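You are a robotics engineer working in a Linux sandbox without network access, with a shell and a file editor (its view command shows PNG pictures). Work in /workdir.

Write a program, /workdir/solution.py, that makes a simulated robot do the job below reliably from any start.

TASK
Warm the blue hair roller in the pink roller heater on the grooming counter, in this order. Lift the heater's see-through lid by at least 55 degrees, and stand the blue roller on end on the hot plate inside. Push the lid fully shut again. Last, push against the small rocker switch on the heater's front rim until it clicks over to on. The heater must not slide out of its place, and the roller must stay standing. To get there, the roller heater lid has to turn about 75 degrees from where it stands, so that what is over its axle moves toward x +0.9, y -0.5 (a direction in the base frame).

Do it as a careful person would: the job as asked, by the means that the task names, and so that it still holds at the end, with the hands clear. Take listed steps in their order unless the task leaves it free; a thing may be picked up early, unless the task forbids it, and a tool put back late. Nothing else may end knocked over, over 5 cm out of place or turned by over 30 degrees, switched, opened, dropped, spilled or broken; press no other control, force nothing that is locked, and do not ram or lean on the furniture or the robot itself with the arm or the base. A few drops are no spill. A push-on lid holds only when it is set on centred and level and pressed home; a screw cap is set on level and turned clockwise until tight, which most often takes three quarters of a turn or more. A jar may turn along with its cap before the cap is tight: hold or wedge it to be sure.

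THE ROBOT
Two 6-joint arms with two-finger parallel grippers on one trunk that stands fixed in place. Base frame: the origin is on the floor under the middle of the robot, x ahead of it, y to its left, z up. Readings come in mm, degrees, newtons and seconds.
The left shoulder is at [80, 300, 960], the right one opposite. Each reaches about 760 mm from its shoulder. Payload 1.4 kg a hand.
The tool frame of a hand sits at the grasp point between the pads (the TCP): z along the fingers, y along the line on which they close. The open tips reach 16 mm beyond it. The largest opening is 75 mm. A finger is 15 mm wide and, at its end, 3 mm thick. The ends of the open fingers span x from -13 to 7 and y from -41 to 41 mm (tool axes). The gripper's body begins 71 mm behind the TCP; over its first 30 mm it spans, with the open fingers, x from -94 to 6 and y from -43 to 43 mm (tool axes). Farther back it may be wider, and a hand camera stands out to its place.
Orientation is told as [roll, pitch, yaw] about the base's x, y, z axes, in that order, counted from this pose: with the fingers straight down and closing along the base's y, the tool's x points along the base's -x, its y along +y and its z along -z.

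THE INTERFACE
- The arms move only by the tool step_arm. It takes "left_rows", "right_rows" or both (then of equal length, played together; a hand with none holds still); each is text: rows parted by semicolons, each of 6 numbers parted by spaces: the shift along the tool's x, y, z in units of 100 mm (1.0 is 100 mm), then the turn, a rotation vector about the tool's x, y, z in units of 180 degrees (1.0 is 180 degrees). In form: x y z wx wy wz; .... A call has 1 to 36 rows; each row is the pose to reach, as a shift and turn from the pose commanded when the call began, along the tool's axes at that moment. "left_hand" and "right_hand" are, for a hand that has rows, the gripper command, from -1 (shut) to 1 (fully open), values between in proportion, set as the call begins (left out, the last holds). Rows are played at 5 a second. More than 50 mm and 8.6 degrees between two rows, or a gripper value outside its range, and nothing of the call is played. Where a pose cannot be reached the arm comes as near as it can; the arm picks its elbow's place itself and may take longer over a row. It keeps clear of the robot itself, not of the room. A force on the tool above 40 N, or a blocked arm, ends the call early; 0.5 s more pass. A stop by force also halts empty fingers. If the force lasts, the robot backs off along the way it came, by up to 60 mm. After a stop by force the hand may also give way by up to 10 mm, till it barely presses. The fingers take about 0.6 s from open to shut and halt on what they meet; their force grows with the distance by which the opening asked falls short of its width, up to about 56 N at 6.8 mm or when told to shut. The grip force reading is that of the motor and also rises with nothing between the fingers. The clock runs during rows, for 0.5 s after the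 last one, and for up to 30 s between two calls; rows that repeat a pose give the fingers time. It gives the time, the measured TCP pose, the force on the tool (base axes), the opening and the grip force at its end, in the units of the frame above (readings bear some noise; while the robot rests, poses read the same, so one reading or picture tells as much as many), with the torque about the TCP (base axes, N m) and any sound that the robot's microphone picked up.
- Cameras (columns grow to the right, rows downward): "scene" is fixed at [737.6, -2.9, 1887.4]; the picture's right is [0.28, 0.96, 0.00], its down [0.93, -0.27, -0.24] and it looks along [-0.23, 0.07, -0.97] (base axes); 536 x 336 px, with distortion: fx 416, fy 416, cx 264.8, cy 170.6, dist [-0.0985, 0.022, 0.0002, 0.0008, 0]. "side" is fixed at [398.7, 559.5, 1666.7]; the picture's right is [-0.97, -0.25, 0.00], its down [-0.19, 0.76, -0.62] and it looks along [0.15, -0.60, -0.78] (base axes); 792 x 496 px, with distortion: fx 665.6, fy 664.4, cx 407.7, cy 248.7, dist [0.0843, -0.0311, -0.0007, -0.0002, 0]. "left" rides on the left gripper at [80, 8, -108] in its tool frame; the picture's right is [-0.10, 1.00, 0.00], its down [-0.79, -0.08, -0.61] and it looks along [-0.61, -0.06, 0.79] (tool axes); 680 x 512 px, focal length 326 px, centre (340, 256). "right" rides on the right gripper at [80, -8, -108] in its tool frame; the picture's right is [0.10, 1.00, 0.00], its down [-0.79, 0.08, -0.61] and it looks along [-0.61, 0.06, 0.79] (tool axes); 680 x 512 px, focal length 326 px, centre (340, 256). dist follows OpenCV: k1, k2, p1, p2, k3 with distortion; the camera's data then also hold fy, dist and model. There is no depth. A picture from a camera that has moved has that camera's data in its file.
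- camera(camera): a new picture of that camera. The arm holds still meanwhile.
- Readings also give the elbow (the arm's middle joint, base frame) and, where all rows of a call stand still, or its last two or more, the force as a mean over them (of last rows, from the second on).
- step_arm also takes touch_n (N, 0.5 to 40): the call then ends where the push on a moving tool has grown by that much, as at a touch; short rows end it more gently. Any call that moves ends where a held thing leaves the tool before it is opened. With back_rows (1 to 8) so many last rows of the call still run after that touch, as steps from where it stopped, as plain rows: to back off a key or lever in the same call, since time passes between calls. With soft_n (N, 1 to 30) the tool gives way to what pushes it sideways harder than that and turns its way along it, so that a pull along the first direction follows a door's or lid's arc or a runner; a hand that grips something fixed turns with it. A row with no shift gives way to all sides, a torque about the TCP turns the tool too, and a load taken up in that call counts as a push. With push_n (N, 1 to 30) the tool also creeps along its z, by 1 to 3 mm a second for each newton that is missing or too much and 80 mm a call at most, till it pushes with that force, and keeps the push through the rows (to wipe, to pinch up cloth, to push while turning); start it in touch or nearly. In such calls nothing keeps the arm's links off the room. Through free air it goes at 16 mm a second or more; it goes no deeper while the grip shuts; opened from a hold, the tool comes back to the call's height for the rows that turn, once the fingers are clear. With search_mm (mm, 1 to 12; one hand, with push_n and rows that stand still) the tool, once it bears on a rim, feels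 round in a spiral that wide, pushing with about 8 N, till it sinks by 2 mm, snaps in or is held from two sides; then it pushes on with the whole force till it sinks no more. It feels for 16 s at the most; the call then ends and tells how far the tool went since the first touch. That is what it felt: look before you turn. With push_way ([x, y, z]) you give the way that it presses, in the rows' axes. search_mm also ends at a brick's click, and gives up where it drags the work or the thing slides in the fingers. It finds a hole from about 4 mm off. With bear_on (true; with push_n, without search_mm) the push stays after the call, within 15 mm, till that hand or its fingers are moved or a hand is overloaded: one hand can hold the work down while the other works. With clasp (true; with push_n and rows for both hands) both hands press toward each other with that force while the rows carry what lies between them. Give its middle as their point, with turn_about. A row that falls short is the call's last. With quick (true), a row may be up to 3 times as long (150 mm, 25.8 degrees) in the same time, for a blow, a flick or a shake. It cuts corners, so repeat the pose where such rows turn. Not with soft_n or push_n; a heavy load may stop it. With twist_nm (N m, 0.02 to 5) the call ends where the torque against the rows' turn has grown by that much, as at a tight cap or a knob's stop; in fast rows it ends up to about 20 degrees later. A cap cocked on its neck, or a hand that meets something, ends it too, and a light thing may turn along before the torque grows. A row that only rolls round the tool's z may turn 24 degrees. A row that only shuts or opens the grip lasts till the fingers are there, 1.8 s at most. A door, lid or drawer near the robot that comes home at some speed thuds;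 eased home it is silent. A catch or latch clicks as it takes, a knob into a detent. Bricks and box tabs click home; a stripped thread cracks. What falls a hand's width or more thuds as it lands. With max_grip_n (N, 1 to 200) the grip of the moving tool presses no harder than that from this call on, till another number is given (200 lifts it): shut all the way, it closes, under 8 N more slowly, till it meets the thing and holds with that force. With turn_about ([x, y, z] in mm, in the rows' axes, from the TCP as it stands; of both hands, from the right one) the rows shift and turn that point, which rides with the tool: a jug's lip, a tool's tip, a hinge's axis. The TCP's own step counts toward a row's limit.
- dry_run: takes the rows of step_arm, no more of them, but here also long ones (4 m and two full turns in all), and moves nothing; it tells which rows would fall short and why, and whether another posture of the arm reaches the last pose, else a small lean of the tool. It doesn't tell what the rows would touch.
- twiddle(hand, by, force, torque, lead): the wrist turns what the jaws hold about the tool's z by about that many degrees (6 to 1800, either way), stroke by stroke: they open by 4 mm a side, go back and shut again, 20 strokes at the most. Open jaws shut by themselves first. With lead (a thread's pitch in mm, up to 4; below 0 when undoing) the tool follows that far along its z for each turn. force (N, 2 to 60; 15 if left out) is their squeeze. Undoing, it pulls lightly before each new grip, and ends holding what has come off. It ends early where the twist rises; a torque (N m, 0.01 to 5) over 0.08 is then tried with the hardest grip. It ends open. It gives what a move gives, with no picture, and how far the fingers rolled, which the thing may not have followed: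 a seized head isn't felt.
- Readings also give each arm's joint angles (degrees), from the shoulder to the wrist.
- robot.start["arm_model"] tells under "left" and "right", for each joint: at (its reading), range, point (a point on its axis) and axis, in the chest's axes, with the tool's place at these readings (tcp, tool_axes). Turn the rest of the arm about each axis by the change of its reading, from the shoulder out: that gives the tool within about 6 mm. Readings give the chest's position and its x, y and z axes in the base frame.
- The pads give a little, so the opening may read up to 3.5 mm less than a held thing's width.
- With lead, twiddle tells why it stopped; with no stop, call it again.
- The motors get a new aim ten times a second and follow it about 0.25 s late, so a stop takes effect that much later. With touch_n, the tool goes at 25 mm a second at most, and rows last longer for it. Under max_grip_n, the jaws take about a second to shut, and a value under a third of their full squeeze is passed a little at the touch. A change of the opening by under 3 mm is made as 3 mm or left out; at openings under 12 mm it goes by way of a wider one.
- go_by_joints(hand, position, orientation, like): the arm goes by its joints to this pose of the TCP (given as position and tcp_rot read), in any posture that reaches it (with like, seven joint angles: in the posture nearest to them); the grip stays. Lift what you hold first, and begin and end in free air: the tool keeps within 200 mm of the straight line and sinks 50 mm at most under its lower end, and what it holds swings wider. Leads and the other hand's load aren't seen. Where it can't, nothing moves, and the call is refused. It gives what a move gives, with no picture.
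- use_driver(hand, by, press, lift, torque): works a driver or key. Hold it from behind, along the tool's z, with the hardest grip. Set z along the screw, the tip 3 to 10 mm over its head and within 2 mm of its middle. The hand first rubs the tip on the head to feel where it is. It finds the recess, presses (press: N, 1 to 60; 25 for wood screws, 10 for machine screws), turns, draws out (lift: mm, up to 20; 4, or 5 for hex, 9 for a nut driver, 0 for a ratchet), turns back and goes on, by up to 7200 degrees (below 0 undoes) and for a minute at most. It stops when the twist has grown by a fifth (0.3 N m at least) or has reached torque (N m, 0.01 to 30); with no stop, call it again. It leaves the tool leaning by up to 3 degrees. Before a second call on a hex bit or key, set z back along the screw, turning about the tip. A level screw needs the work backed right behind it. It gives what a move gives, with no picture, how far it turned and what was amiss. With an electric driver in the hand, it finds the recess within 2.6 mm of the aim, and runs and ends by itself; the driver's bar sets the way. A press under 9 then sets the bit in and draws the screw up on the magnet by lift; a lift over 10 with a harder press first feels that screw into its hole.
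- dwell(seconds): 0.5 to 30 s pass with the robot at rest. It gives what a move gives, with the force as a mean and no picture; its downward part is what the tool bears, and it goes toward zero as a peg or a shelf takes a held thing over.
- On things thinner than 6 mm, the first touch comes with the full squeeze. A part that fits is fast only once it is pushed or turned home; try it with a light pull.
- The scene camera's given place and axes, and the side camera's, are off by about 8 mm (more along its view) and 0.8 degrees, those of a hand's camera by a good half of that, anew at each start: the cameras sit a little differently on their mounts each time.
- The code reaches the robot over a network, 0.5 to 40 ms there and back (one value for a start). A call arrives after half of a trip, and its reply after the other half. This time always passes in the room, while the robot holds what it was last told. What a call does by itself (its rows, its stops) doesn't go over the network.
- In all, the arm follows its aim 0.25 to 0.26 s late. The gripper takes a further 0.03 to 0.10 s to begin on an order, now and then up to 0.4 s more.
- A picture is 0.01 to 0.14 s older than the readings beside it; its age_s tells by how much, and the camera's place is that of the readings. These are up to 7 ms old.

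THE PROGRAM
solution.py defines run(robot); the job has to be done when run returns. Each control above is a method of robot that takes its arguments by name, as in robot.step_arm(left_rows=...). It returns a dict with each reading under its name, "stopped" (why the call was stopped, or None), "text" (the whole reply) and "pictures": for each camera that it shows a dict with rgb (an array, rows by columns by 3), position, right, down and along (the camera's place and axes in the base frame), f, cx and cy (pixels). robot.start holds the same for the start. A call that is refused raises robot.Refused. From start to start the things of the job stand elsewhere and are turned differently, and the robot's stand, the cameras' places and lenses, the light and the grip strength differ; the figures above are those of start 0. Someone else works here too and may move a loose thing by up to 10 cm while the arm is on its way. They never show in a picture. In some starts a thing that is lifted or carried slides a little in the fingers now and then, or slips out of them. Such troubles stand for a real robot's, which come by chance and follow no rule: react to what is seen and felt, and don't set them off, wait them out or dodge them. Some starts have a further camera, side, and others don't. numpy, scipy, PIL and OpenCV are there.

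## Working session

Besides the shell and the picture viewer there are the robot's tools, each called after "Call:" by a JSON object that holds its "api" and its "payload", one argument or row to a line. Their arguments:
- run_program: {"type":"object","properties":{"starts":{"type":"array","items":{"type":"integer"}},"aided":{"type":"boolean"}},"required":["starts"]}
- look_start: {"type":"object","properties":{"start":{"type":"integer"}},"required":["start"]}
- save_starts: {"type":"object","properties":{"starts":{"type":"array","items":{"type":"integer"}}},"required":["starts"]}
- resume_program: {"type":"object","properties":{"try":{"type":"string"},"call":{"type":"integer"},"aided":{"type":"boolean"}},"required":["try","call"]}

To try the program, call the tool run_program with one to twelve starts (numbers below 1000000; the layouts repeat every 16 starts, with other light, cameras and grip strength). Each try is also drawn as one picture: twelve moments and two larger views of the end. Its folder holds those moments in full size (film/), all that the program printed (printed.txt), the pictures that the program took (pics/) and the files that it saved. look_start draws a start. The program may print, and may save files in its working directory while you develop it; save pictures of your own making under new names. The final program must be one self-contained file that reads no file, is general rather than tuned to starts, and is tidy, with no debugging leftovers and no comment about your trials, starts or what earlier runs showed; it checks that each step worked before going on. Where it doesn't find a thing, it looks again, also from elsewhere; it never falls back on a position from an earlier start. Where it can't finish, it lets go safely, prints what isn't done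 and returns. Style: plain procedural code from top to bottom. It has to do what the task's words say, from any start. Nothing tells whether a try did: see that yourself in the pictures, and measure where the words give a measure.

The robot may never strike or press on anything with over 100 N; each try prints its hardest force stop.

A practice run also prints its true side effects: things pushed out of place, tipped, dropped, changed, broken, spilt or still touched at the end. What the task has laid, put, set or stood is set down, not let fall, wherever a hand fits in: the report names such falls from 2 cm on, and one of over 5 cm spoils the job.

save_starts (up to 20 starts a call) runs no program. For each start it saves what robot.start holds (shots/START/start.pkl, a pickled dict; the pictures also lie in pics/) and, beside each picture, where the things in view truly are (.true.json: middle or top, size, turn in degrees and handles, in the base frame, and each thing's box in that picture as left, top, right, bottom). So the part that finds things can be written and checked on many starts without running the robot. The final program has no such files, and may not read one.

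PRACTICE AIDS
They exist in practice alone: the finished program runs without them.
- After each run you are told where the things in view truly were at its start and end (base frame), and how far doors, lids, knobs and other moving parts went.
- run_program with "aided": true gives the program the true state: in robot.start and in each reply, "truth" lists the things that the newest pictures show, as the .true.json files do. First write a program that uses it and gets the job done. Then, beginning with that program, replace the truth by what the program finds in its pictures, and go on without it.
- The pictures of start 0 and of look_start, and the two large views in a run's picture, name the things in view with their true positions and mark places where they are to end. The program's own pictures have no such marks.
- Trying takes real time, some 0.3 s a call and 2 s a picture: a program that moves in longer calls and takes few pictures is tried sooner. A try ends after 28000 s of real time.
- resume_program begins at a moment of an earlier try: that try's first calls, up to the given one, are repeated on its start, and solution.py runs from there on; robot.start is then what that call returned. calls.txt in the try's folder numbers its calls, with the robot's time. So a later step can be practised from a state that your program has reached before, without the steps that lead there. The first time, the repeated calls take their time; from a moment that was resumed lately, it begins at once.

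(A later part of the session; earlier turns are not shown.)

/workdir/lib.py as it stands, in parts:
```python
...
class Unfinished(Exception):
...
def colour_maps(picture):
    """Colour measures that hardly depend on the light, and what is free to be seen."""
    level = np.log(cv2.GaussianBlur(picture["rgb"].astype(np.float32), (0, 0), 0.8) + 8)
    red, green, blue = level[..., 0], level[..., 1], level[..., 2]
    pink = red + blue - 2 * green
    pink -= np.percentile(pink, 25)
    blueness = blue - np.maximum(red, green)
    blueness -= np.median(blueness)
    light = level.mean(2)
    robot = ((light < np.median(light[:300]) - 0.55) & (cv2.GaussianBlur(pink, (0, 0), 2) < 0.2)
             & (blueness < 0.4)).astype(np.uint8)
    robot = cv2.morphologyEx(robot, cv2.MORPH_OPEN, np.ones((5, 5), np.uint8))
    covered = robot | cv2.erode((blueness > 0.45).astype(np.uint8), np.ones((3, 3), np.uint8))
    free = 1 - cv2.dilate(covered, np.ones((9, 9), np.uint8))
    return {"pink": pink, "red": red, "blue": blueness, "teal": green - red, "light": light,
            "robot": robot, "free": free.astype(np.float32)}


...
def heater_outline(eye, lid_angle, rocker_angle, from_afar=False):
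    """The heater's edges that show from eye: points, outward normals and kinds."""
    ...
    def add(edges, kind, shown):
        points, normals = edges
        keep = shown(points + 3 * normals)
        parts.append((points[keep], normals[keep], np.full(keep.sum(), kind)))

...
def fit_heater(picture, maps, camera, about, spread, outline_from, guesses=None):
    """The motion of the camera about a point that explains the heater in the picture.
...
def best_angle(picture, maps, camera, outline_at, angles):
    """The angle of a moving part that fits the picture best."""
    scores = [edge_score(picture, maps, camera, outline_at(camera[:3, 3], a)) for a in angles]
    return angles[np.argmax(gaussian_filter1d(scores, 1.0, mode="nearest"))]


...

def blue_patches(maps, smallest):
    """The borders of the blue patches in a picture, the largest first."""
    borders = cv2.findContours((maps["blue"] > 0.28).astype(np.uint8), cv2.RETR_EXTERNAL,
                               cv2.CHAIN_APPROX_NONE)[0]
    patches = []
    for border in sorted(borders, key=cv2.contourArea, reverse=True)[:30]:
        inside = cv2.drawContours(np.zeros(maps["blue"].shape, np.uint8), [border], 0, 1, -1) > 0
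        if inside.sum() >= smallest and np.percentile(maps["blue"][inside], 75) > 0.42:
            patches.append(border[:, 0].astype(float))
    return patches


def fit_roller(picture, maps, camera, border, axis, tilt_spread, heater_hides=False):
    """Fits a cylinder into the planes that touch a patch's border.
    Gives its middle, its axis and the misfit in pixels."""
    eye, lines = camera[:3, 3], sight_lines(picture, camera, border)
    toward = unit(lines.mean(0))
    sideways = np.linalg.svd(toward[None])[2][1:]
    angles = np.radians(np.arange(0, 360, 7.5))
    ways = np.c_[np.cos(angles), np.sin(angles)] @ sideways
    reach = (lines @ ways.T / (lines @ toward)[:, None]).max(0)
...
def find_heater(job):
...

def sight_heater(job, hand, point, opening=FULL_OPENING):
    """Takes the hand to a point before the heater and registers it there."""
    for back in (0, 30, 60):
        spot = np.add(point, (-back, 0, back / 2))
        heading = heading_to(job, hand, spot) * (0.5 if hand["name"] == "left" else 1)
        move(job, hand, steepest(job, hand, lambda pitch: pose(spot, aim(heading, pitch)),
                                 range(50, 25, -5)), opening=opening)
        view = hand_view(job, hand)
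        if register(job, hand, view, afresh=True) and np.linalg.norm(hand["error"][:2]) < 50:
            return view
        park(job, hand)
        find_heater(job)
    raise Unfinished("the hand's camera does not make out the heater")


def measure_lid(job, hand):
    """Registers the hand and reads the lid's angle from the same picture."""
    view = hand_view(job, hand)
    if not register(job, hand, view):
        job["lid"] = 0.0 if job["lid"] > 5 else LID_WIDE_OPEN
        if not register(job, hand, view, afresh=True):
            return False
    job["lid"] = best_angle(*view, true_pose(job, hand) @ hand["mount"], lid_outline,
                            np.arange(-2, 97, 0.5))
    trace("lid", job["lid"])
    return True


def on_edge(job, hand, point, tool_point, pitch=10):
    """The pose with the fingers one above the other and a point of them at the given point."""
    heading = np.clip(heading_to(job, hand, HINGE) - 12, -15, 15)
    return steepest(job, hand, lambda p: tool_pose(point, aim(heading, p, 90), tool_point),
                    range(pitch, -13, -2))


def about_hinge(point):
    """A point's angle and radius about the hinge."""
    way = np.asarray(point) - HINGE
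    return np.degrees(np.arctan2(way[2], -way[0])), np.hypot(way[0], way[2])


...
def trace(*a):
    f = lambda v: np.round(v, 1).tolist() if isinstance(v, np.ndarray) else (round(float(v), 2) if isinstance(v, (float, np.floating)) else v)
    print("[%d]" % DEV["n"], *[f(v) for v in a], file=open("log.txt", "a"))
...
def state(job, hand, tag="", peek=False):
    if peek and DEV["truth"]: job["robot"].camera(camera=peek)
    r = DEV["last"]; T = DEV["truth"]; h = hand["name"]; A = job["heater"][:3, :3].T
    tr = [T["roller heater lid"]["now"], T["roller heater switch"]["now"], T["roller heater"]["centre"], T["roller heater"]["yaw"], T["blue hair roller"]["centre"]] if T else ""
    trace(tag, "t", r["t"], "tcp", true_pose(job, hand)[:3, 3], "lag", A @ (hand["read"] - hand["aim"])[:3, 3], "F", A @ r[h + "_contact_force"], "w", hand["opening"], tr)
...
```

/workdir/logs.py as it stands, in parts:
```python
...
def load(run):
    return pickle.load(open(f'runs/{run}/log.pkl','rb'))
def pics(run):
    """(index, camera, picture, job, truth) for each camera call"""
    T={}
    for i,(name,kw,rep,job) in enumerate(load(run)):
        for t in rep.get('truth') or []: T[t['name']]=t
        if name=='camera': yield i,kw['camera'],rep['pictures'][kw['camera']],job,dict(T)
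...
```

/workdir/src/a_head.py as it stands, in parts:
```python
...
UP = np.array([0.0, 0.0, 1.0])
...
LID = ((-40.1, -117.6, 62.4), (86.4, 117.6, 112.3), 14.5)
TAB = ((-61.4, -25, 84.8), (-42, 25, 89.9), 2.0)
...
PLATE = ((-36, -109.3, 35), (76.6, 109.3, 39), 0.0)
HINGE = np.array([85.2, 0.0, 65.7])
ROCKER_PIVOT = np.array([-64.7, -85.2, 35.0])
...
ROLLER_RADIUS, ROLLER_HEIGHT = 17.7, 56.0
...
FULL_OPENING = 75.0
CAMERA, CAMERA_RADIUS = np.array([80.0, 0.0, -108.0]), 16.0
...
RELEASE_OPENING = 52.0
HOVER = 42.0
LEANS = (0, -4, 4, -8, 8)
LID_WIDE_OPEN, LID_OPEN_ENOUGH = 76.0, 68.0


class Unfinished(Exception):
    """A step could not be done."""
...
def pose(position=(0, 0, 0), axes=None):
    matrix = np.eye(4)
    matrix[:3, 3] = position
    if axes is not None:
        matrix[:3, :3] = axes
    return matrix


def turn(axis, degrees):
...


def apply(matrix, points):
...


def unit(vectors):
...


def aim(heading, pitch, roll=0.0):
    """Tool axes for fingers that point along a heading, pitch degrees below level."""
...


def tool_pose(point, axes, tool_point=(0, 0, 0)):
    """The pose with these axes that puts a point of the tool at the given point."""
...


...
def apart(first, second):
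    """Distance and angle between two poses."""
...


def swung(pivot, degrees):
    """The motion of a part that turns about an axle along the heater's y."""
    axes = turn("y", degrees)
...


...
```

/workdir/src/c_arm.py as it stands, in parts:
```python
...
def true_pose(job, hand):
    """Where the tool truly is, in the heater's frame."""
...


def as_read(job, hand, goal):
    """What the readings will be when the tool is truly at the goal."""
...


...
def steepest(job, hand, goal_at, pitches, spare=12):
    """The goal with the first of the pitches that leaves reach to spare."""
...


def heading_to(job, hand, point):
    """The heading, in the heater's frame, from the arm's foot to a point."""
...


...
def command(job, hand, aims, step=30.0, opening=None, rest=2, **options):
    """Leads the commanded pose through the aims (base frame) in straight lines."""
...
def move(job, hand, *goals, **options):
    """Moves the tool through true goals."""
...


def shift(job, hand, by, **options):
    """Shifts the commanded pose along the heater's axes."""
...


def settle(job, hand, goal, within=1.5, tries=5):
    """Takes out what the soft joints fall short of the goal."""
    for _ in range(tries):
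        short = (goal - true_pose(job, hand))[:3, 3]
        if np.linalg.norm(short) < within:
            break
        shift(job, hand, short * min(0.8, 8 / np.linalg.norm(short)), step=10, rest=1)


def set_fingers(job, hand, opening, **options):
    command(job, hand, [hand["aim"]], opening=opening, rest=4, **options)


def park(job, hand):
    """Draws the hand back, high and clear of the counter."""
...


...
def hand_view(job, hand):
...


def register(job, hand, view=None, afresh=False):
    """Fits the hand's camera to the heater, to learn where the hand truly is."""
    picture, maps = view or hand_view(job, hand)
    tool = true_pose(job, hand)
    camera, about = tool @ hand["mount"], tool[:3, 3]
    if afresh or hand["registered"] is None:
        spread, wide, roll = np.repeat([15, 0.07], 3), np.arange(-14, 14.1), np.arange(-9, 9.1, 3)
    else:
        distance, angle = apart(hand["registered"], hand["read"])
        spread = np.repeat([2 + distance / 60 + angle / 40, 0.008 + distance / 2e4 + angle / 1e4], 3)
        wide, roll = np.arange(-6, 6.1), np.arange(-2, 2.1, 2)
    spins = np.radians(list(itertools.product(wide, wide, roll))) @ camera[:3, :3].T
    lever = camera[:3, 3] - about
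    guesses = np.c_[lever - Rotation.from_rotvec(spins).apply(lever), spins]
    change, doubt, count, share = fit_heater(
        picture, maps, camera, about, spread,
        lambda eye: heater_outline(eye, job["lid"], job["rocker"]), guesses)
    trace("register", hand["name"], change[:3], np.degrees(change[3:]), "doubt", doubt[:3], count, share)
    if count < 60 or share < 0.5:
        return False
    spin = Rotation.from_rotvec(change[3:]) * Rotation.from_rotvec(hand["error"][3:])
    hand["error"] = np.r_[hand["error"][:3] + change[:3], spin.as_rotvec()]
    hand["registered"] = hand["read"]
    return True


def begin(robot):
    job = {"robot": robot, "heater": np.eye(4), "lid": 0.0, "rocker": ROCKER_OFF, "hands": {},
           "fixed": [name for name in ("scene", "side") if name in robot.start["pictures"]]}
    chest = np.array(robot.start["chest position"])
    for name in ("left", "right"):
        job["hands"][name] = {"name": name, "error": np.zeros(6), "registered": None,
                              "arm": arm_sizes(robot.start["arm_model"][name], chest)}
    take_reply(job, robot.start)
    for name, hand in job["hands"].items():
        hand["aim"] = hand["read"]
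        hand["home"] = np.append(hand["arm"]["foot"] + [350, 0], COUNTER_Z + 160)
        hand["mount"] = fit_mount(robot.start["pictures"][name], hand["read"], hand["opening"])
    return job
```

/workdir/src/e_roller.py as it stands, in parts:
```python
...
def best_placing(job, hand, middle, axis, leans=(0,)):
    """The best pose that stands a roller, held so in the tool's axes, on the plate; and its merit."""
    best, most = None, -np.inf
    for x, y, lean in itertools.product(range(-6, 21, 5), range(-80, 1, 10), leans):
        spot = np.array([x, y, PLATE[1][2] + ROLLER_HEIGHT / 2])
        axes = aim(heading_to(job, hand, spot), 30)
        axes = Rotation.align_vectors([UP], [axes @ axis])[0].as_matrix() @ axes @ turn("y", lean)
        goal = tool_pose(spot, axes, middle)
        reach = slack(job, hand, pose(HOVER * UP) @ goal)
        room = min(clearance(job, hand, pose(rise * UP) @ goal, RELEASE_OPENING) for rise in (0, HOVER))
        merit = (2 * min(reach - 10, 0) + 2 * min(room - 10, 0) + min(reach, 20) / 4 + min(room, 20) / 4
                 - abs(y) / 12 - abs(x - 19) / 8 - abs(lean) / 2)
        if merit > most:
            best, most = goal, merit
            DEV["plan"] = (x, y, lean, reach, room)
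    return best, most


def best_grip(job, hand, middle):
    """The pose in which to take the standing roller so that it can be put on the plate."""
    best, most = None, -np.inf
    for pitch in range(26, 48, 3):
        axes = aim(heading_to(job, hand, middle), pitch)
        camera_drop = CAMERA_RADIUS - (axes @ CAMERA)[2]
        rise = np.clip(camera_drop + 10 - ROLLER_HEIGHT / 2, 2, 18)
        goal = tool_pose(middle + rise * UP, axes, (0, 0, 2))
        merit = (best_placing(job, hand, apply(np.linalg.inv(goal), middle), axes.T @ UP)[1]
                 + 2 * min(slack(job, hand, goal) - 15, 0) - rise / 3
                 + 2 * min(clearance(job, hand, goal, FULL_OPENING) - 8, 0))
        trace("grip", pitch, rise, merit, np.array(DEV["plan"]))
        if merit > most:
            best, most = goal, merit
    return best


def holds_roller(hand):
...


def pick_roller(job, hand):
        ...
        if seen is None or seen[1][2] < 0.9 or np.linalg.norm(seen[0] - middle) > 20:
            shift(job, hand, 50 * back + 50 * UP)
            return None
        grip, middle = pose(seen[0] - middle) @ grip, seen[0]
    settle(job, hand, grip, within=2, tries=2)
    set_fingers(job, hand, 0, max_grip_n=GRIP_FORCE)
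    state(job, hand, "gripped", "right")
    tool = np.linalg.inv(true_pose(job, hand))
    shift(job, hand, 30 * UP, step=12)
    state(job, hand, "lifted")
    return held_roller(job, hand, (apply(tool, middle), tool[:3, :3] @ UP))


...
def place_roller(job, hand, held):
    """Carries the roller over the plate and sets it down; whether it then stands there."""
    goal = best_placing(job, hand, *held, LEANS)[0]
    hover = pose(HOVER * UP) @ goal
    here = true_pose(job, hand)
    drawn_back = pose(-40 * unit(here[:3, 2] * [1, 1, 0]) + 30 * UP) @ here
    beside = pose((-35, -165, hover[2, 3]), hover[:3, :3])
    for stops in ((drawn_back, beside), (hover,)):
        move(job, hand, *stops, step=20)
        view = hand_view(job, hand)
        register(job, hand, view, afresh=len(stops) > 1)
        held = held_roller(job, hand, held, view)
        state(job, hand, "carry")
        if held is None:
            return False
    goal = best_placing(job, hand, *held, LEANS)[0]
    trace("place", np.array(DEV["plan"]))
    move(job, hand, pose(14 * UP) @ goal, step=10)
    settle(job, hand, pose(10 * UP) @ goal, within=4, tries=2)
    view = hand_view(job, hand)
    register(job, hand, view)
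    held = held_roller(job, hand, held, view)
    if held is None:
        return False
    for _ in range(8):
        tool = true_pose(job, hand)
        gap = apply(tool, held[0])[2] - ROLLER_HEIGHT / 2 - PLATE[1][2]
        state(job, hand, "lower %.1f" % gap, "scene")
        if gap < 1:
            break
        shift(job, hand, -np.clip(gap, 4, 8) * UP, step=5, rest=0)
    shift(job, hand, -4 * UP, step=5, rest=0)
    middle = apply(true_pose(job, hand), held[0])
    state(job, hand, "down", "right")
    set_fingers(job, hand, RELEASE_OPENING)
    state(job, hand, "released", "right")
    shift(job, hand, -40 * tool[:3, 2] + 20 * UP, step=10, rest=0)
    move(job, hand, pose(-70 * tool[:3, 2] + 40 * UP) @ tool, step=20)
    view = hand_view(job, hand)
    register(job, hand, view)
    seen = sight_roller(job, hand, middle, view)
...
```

View /workdir/v/a.png

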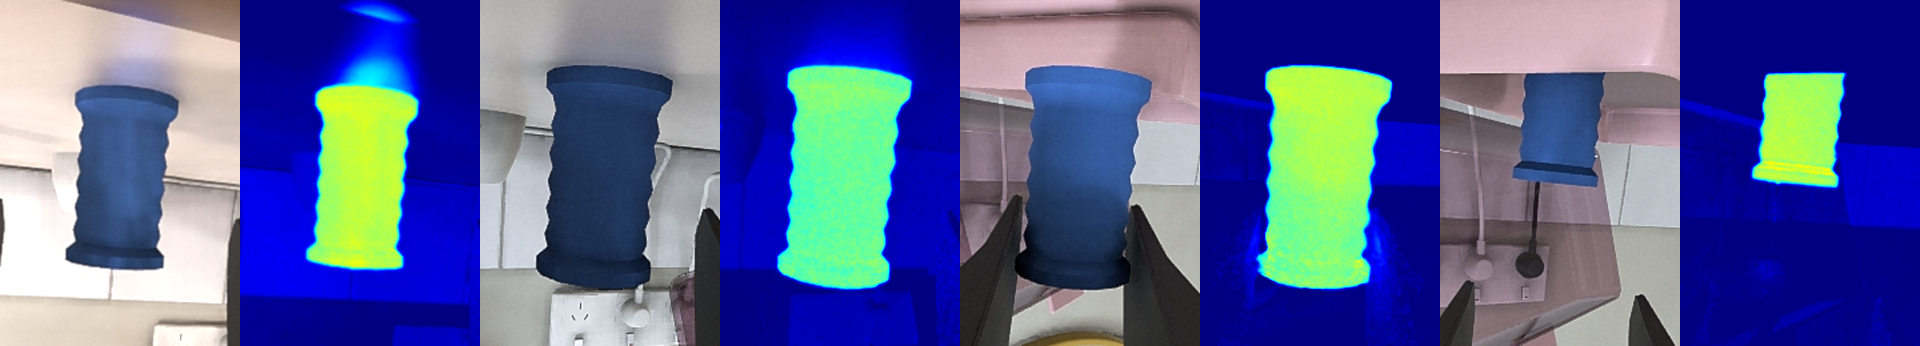

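```bash
cd /workdir && python3 - <<'E'
s=open('src/b_vision.py').read()
a=s.index("def blue_patches"); b=s.index("def fit_roller")
s=s[:a]+'''def blue_patches(maps, smallest):
    """The borders of the blue patches, the largest first, without their paler reflections."""
    blue = maps["blue"]
    count, labels, stats, _ = cv2.connectedComponentsWithStats((blue > 0.22).astype(np.uint8))
    patches = []
    for label in sorted(range(1, count), key=lambda k: -stats[k, cv2.CC_STAT_AREA])[:30]:
        inside = labels == label
        level = np.percentile(blue[inside], 75)
        core = cv2.morphologyEx((inside & (blue > 0.78 * level)).astype(np.uint8), cv2.MORPH_OPEN,
                                np.ones((3, 3), np.uint8))
        patch = cv2.dilate(core, np.ones((5, 5), np.uint8)) & (blue > 0.48 * level)
        if level > 0.32 and patch.sum() >= smallest:
            borders = cv2.findContours(patch, cv2.RETR_EXTERNAL, cv2.CHAIN_APPROX_NONE)[0]
            patches.append(max(borders, key=cv2.contourArea)[:, 0].astype(float))
    return patches


'''+s[b:]
s=s.replace("& (blueness < 0.4)).astype","& (blueness < 0.28)).astype").replace("cv2.erode((blueness > 0.45)","cv2.erode((blueness > 0.3)")
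open('src/b_vision.py','w').write(s)

s=open('src/c_arm.py').read()
a=s.index("def register("); b=s.index("def begin(")
s=s[:a]+'''def register(job, hand, view=None, afresh=False, lid_unknown=False):
    """Fits the hand's camera to the heater, to learn where the hand truly is."""
    picture, maps = view or hand_view(job, hand)
    tool = true_pose(job, hand)
    camera, about = tool @ hand["mount"], tool[:3, 3]
    if afresh or hand["registered"] is None:
        spread, wide, roll = np.repeat([15, 0.07], 3), np.arange(-14, 14.1), np.arange(-9, 9.1, 3)
    else:
        distance, angle = apart(hand["registered"], hand["read"])
        spread = np.repeat([2 + distance / 60 + angle / 40, 0.008 + distance / 2e4 + angle / 1e4], 3)
        wide, roll = np.arange(-6, 6.1), np.arange(-2, 2.1, 2)
    spins = np.radians(list(itertools.product(wide, wide, roll))) @ camera[:3, :3].T
    lever = camera[:3, 3] - about
    guesses = np.c_[lever - Rotation.from_rotvec(spins).apply(lever), spins]
    for lid in [job["lid"]] + [0.0 if job["lid"] > 5 else LID_WIDE_OPEN] * lid_unknown:
        change, doubt, count, share = fit_heater(
            picture, maps, camera, about, spread,
            lambda eye: heater_outline(eye, lid, job["rocker"]), guesses)
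        trace("register", hand["name"], change[:3], np.degrees(change[3:]), "doubt", doubt[:3], count, share)
        if count >= 70 and share >= 0.5:
            spin = Rotation.from_rotvec(change[3:]) * Rotation.from_rotvec(hand["error"][3:])
            hand["error"] = np.r_[hand["error"][:3] + change[:3], spin.as_rotvec()]
            hand["registered"] = hand["read"]
            return True
    return False


'''+s[b:]
s=s.replace('''def set_fingers(''','''def pressing_way(goal):
    """The way to send a soft arm so that it presses straight down: its tip gives way
    outward as well as upward."""
    fingers = goal[:3, 2]
    return -UP - (0.14 - 0.3 * fingers[2]) * unit(fingers * [1, 1, 0])


def set_fingers(''')
open('src/c_arm.py','w').write(s)

s=open('src/d_lid.py').read()
a=s.index("def sight_heater")
s=s[:a]+'''def sight_heater(job, hand, point, opening=FULL_OPENING):
    """Takes the hand to a point before the heater, registers it there and reads the
    angles of the lid and the rocker."""
    for back in (0, 30, 60):
        spot = np.add(point, (-back, 0, back / 2))
        heading = heading_to(job, hand, spot) * (0.5 if hand["name"] == "left" else 1)
        move(job, hand, steepest(job, hand, lambda pitch: pose(spot, aim(heading, pitch)),
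                                 range(48, 25, -4)), opening=opening)
        view = hand_view(job, hand)
        if (register(job, hand, view, afresh=True, lid_unknown=True)
                and np.linalg.norm(hand["error"][:2]) < 50):
            camera = true_pose(job, hand) @ hand["mount"]
            if hand["name"] == "left":
                job["lid"] = best_angle(*view, camera, lid_outline, np.arange(-2, 97, 0.5))
            job["rocker"] = best_angle(*view, camera, rocker_outline, np.arange(-18, 19, 2.0))
            state(job, hand, "lid %.1f rocker %.0f" % (job["lid"], job["rocker"]))
            return view
        park(job, hand)
        find_heater(job)
    raise Unfinished("the hand's camera does not make out the heater")


def on_edge(job, hand, point):
    """The pose with the open fingers one above the other and the lower tip at the point."""
    heading = np.clip(heading_to(job, hand, HINGE) - 12, -15, 15)
    return steepest(job, hand, lambda pitch: tool_pose(point, aim(heading, pitch, 90), LOWER_TIP),
                    range(10, -13, -2))


def flat_on(job, hand, point, tool_point):
    """The pose with the shut fingers nearly level and a point of their underside at the point."""
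    heading = heading_to(job, hand, point)
    return steepest(job, hand, lambda pitch: tool_pose(point, aim(heading, pitch), tool_point),
                    range(16, -13, -2), spare=15)


def angle_about_hinge(point):
    return np.degrees(np.arctan2(point[2] - HINGE[2], HINGE[0] - point[0]))


def lift_lid(job, hand):
    """Slips the lower fingertip under the lid's tab and takes it along the tab's arc."""
    contact = np.array([-51, 0, TAB[0][2]])
    under = apply(swung(HINGE, job["lid"]), contact - 11 * UP)
    move(job, hand, pose((-125, 0, under[2] + 65), aim(0, 28, 45)),
         on_edge(job, hand, under - (40, 0, 0)))
    register(job, hand)
    goal = on_edge(job, hand, under - (22, 0, 0))
    move(job, hand, goal, step=10)
    settle(job, hand, goal, within=2.5)
    if not register(job, hand):
        return
    goal = on_edge(job, hand, under)
    advance(job, hand, goal, step=6, rest=1)
    settle(job, hand, goal, within=2.5, tries=3)
    for _ in range(30):
        angle = (angle_about_hinge(apply(true_pose(job, hand), LOWER_TIP))
                 - angle_about_hinge(contact))
        state(job, hand, "lift %.1f r %.1f" % (angle, np.linalg.norm((apply(true_pose(job, hand), LOWER_TIP) - HINGE)[::2]) - 137.5), "scene")
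        if angle > LID_WIDE_OPEN - 1 or apart(hand["aim"], hand["read"])[0] > 70:
            break
        ahead = apply(swung(HINGE, min(angle + 6, LID_WIDE_OPEN + 1)), contact)
        if not advance(job, hand, on_edge(job, hand, ahead), step=10, rest=0):
            break
    job["lid"] = max(angle, 0.0)
    shift(job, hand, apply(pose(axes=turn("y", job["lid"] / 2)), (-50, 0, -8)), step=12, rest=0)
    move(job, hand, pose((-125, 0, max(true_pose(job, hand)[2, 3] - 50, 140)), aim(0, 28, 45)), rest=0)


def open_lid(job, hand):
    for _ in range(4):
        sight_heater(job, hand, FRONT_VIEW)
        if job["lid"] >= LID_OPEN_ENOUGH:
            return park(job, hand)
        lift_lid(job, hand)
    raise Unfinished("the lid does not open far enough")


def draw_lid(job, hand, depth):
    """Draws the steep lid forward with the fingertips on its front wall, beside the tab."""
    def wall_at(angle):
        return flat_on(job, hand, apply(swung(HINGE, angle), (LID[0][0], -48, 82)), SHUT_TIP)

    first = wall_at(job["lid"])
    move(job, hand, pose((-70, 0, 22)) @ first, pose(16 * UP) @ first, step=20)
    state(job, hand, "above wall", "scene")
    for angle in np.linspace(job["lid"], 42, 8):
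        move(job, hand, pose(depth * pressing_way(first)) @ wall_at(angle), step=6, rest=0)
        state(job, hand, "draw %.0f" % angle, "scene")
    shift(job, hand, (-45, 0, depth + 25), step=12, rest=0)
    job["lid"] = 45.0


def press_lid(job, hand, depth):
    """Eases the lid down and presses it home, the fingers flat on its upper front edge."""
    def edge_at(angle):
        return flat_on(job, hand, apply(swung(HINGE, angle), (-37, -52, 111)), SHUT_TIP - (0, 0, 24))

    first, last = edge_at(job["lid"]), edge_at(0)
    move(job, hand, pose((-70, 0, 45)) @ first, pose(25 * UP) @ first, step=20)
    state(job, hand, "above edge", "scene")
    for angle in np.linspace(job["lid"], 0, 9):
        move(job, hand, edge_at(angle), step=5, rest=0)
        state(job, hand, "down %.0f" % angle, "scene")
    for _ in range(4):
        shift(job, hand, depth / 4 * pressing_way(last), step=4, rest=0)
        state(job, hand, "home", "scene")
    move(job, hand, pose(35 * UP) @ last, step=12, rest=0)
    job["lid"] = 0.0


def close_lid(job, hand):
    for attempt in range(7):
        sight_heater(job, hand, FRONT_VIEW, opening=0)
        if job["lid"] < 1:
            return
        if job["lid"] > 53:
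            draw_lid(job, hand, 16 + 6 * attempt)
        else:
            press_lid(job, hand, 25 + 8 * attempt)
    raise Unfinished("the lid does not stay shut")


def switch_on(job, hand):
    """Presses the raised front end of the rocker straight down with the shut fingers."""
    end = np.array([-71, ROCKER_PIVOT[1], 43])
    for _ in range(4):
        sight_heater(job, hand, end + (-45, 0, 60), opening=0)
        if job["rocker"] < -4:
            return park(job, hand)
        goal = tool_pose(end, aim(heading_to(job, hand, end), 40), SHUT_TIP)
        move(job, hand, pose(16 * UP) @ goal, step=12)
        register(job, hand)
        settle(job, hand, pose(8 * UP) @ goal)
        state(job, hand, "over rocker", "left")
        for _ in range(10):
            shift(job, hand, 7 * pressing_way(goal), step=7, rest=0)
            state(job, hand, "press", "scene")
            if job["clicked"]:
                break
        move(job, hand, pose(25 * UP) @ goal, step=12, rest=0)
    raise Unfinished("the switch does not click over")
'''
open('src/d_lid.py','w').write(s)

s=open('src/c_arm.py').read()
s=s.replace('''def settle(''','''def advance(job, hand, goal, **options):
    """Moves on to a true goal from where the tool is, keeping the lead that it needs."""
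    lead = (hand["aim"] - hand["read"])[:3, 3]
    return command(job, hand, [pose(lead) @ as_read(job, hand, goal)], **options)


def settle(''')
open('src/c_arm.py','w').write(s)

s=open('src/a_head.py').read()
s=s.replace("HOVER = 42.0\nLEANS = (0, -4, 4, -8, 8)\n","HOVER = 42.0\nLEANS = (0, -3, 3, -6, 6, -9, 9)\nLOWER_TIP = np.array([-3, -FULL_OPENING / 2, 16])\nSHUT_TIP = np.array([7.0, 0.0, 16.0])\nFRONT_VIEW = (-150, 0, 155)\n")
open('src/a_head.py','w').write(s)

s=open('src/e_roller.py').read()
s=s.replace("- abs(lean) / 2)","- lean ** 2 / 6)").replace("goal = tool_pose(middle + rise * UP, axes, (0, 0, 2))","goal = tool_pose(middle + rise * UP, axes, (0, 0, 5))")
s=s.replace("camera_drop = CAMERA_RADIUS - (axes @ CAMERA)[2]","camera_drop = CAMERA_RADIUS - (axes @ (CAMERA - (0, 0, 5)))[2]")
s=s.replace("shift(job, hand, 30 * UP, step=12)","shift(job, hand, 45 * UP, step=12)")
s=s.replace("beside = pose((-35, -165, hover[2, 3]), hover[:3, :3])","beside = pose((-35, -165, hover[2, 3] + 25), hover[:3, :3])")
a=s.index("    move(job, hand, pose(14 * UP) @ goal, step=10)"); b=s.index('    middle = apply(true_pose(job, hand), held[0])')
s=s[:a]+'''    advance(job, hand, pose(12 * UP) @ goal, step=8)
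    for _ in range(12):
        tool = true_pose(job, hand)
        gap = apply(tool, held[0])[2] - ROLLER_HEIGHT / 2 - PLATE[1][2]
        state(job, hand, "lower %.1f" % gap, "scene")
        sideways = np.clip((goal - tool)[:3, 3] * [0.7, 0.7, 0], -3, 3)
        shift(job, hand, sideways * (gap > 5) + 5 * pressing_way(goal) * [gap < 5, gap < 5, 1], step=5, rest=0)
        if not holds_roller(hand):
            return False
        if gap < 5 and tool[2, 3] - true_pose(job, hand)[2, 3] < 1:
            break
'''+s[b:]
open('src/e_roller.py','w').write(s)
E
python3 build.py dev && python3 build.py dev lib.py && python3 - <<'E'
from logs import *
from lib import *
for run in ('006_start1','006_start2','005_start0'):
  L=load(run)
  for i,c,p,job,T in pics(run):
    if c=='right' and 44<i<68:
        h=job['hands'][c]; m=colour_maps(p); cam=true_pose(job,h)@h['mount']; tr=apply(np.linalg.inv(job['heater']),T['blue hair roller']['centre'])
        for b in blue_patches(m,300)[:1]:
            cc,ax,e=fit_roller(p,m,cam,b,UP,3); print(run,i,cc.round(1),(cc-tr).round(1),round(np.linalg.norm(tr-cam[:3,3])),ax.round(2),round(e,2))
E
```

```text
006_start1 47 [  94.3 -257.1   27.7] [  4.7 -11.8  -0.3] 242 [-0.01 -0.01  1.  ] 0.26
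006_start1 50 [  94.5 -254.    24.9] [ 4.9 -8.7 -3.1] 194 [-0.01 -0.01  1.  ] 0.6
006_start1 53 [  93.8 -254.9   24.8] [ 4.2 -9.6 -3.2] 160 [-0.01 -0.01  1.  ] 0.71
006_start1 58 [  92.8 -254.5   27.8] [ 3.2 -9.2 -0.2] 246 [-0.01 -0.01  1.  ] 0.33
006_start1 60 [  94.6 -254.    24.8] [ 5.  -8.7 -3.2] 192 [-0.01 -0.01  1.  ] 0.56
006_start1 63 [  94.1 -255.3   24.6] [  4.5 -10.   -3.4] 160 [-0.01 -0.01  1.  ] 0.75
006_start2 46 [  98.2 -201.4   43.3] [ 3.9  6.9 15.3] 335 [-0.03  0.02  1.  ] 0.35
006_start2 49 [  94.8 -218.5   25.8] [  0.5 -10.1  -2.2] 246 [-0.01  0.    1.  ] 0.3
006_start2 51 [  96.1 -217.9   26.8] [ 1.8 -9.6 -1.2] 193 [0. 0. 1.] 0.44
006_start2 54 [  95.3 -216.5   27. ] [ 1.1 -8.1 -1. ] 163 [0.01 0.01 1.  ] 0.63
006_start2 57 [  92.5 -214.9   27.5] [-1.7 -6.5 -0.5] 138 [0.   0.01 1.  ] 0.69
006_start2 60 [  92.6 -216.7   28.2] [-3.5 -7.1 -0.8] 138 [-0.02 -0.02  1.  ] 0.55
006_start2 62 [  91.1 -217.6   36.8] [-2.9 -5.6  0.8] 137 [0.   0.01 1.  ] 0.36
006_start2 64 [ -33.4 -166.    95.5] [-2.4 -6.5  0.5] 137 [-0.03 -0.04  1.  ] 0.55
006_start2 66 [  5.8 -84.  117. ] [-2. -7. -1.] 138 [-0.06 -0.07  1.  ] 0.88
005_start0 57 [  63.4 -200.9   15.1] [ -7.6  -9.9 -12.9] 319 [ 0.02 -0.02  1.  ] 0.24
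005_start0 59 [  65.6 -197.7   19.6] [-5.5 -6.7 -8.4] 235 [ 0.02 -0.02  1.  ] 0.39
```

Call:
{"api": "run_program", "payload": {
  "starts": [1,5],
  "aided": true
}}

```text
start 1: the program ran to its end; ended at 232 s after 242 calls; force stops 0; side effects: none; picture: runs/007_start1/film.png
truly, at the start (base frame, mm): roller heater lid middle [683.0, 48.0, 950.0], turned to -0.0 degrees (shut 0.0, open 95.0); blue hair roller middle [620.0, -212.0, 878.0], turned 153.0 degrees; roller heater hot plate top [684.0, 48.0, 889.0], turned -120.0 degrees; roller heater switch middle [569.0, 16.0, 889.0], turned to -12.0 degrees (shut -12.0, open 12.0); comb middle [524.0, -240.0, 852.0], turned -98.0 degrees; hair dryer middle [727.0, 390.0, 889.0], turned -90.0 degrees; orange flannel middle [595.0, -521.0, 853.0], its own corners [[464.0, -434.0, 853.0], [506.0, -648.0, 853.0], [722.0, -606.0, 853.0], [680.0, -392.0, 853.0]], 100% lying open; electric toothbrush middle [694.0, -300.0, 958.0], turned -90.0 degrees; hair dryer switch middle [724.0, 342.0, 904.0], slid to 0.0 (shut 0.0, open 20.0); grooming counter top drawer middle [640.0, -100.0, 709.0], slid to 0.0 (shut 0.0, open 336.0); roller heater middle [667.0, 58.0, 882.0], turned -120.0 degrees; toothbrush charger middle [824.0, -200.0, 871.0], turned -90.0 degrees; grooming counter left door middle [485.0, 364.0, 458.0], turned to 0.0 degrees (shut 0.0, open 100.0)
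truly, at the end (base frame, mm): roller heater lid middle [764.0, 1.0, 985.0], turned to 85.8 degrees (shut 0.0, open 95.0); blue hair roller middle [657.0, 10.0, 917.0], turned -180.0 degrees; roller heater hot plate top [684.0, 48.0, 889.0], turned -120.0 degrees; roller heater switch middle [569.0, 16.0, 889.0], turned to -12.0 degrees (shut -12.0, open 12.0); roller heater middle [667.0, 57.0, 882.0], turned -120.0 degrees; comb middle [524.0, -240.0, 852.0], turned -98.0 degrees; electric toothbrush middle [694.0, -300.0, 958.0], turned -90.0 degrees; roller heater cord middle [883.0, 42.0, 911.0]; orange flannel middle [595.0, -521.0, 853.0], its own corners [[464.0, -434.0, 853.0], [506.0, -648.0, 853.0], [722.0, -606.0, 853.0], [680.0, -392.0, 853.0]], 100% lying open; hair dryer switch middle [724.0, 342.0, 904.0], slid to 0.0 (shut 0.0, open 20.0); grooming counter top drawer middle [640.0, -100.0, 709.0], slid to 0.0 (shut 0.0, open 336.0); hair dryer middle [727.0, 390.0, 889.0], turned -90.0 degrees; toothbrush charger middle [824.0, -200.0, 871.0], turned -90.0 degrees; toothbrush charger plug middle [975.0, 15.0, 1053.0], turned -90.0 degrees; roller heater plug middle [975.0, 85.0, 1053.0], turned -90.0 degrees; toothbrush charger cord middle [940.0, -57.0, 889.0]
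truly, parts that move: roller heater lid turns from 0 (shut) to 95 (open) degrees: -0 at the start, -0 to 86.5 on the way, 85.8 at the end; roller heater switch turns from -12 (shut) to 12 (open) degrees: -12 at the start, -12 to -12 on the way, -12 at the end; hair dryer switch slides from 0 (shut) to 20 (open) mm: 0 at the start, 0 to 0 on the way, 0 at the end; grooming counter top drawer slides from 0 (shut) to 336 (open) mm: 0 at the start, 0 to 0 on the way, 0 at the end; grooming counter left door turns from 0 (shut) to 100 (open) degrees: 0 at the start, 0 to 0 on the way, 0 at the end; counter power point second switch turns from -12 (shut) to 12 (open) degrees: 12 at the start, 12 to 12 on the way, 12 at the end; counter power point third switch turns from -12 (shut) to 12 (open) degrees: 12 at the start, 12 to 12 on the way, 12 at the end; counter power point first switch turns from -12 (shut) to 12 (open) degrees: 12 at the start, 12 to 12 on the way, 12 at the end
Not done: the lid does not stay shut

start 5: the program ran to its end; ended at 238 s after 231 calls; force stops 0; side effects: none; picture: runs/007_start5/film.png
truly, at the start (base frame, mm): roller heater lid middle [733.0, 48.0, 950.0], turned to -0.0 degrees (shut 0.0, open 95.0); blue hair roller middle [673.0, -276.0, 878.0], turned 63.0 degrees; roller heater hot plate top [734.0, 48.0, 889.0], turned -120.0 degrees; roller heater switch middle [619.0, 16.0, 889.0], turned to -12.0 degrees (shut -12.0, open 12.0); comb middle [574.0, -240.0, 852.0], turned -98.0 degrees; orange flannel middle [645.0, -521.0, 853.0], its own corners [[514.0, -434.0, 853.0], [556.0, -648.0, 853.0], [772.0, -606.0, 853.0], [730.0, -392.0, 853.0]], 100% lying open; hair dryer middle [777.0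, 390.0, 889.0], turned -90.0 degrees; electric toothbrush middle [744.0, -300.0, 958.0], turned -90.0 degrees; hair dryer switch middle [774.0, 342.0, 904.0], slid to 0.0 (shut 0.0, open 20.0); grooming counter top drawer middle [690.0, -100.0, 709.0], slid to 0.0 (shut 0.0, open 336.0); roller heater middle [717.0, 58.0, 882.0], turned -120.0 degrees
truly, at the end (base frame, mm): roller heater lid middle [806.0, 6.0, 988.0], turned to 78.5 degrees (shut 0.0, open 95.0); blue hair roller middle [695.0, -17.0, 917.0], turned 87.0 degrees; roller heater hot plate top [734.0, 47.0, 889.0], turned -120.0 degrees; roller heater switch middle [619.0, 16.0, 889.0], turned to -12.0 degrees (shut -12.0, open 12.0); roller heater middle [717.0, 57.0, 882.0], turned -120.0 degrees; comb middle [574.0, -240.0, 852.0], turned -98.0 degrees; roller heater cord middle [933.0, 42.0, 911.0]; electric toothbrush middle [744.0, -300.0, 958.0], turned -90.0 degrees; hair dryer switch middle [774.0, 342.0, 904.0], slid to 0.0 (shut 0.0, open 20.0); orange flannel middle [645.0, -521.0, 853.0], its own corners [[514.0, -434.0, 853.0], [556.0, -648.0, 853.0], [772.0, -606.0, 853.0], [730.0, -392.0, 853.0]], 100% lying open; grooming counter top drawer middle [690.0, -100.0, 709.0], slid to 0.0 (shut 0.0, open 336.0); hair dryer middle [777.0, 390.0, 889.0], turned -90.0 degrees; toothbrush charger middle [874.0, -200.0, 871.0], turned -90.0 degrees; toothbrush charger plug middle [1025.0, 15.0, 1053.0], turned -90.0 degrees; roller heater plug middle [1025.0, 85.0, 1053.0], turned -90.0 degrees; toothbrush charger cord middle [990.0, -57.0, 889.0]
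truly, parts that move: roller heater lid turns from 0 (shut) to 95 (open) degrees: -0 at the start, -0 to 79.3 on the way, 78.5 at the end; roller heater switch turns from -12 (shut) to 12 (open) degrees: -12 at the start, -12 to -12 on the way, -12 at the end; hair dryer switch slides from 0 (shut) to 20 (open) mm: 0 at the start, 0 to 0 on the way, 0 at the end; grooming counter top drawer slides from 0 (shut) to 336 (open) mm: 0 at the start, 0 to 0 on the way, 0 at the end; counter power point second switch turns from -12 (shut) to 12 (open) degrees: 12 at the start, 12 to 12 on the way, 12 at the end; counter power point third switch turns from -12 (shut) to 12 (open) degrees: 12 at the start, 12 to 12 on the way, 12 at the end; counter power point first switch turns from -12 (shut) to 12 (open) degrees: 12 at the start, 12 to 12 on the way, 12 at the end; counter power point fourth switch turns from -12 (shut) to 12 (open) degrees: -12 at the start, -12 to -12 on the way, -12 at the end
Not done: the lid does not stay shut
```

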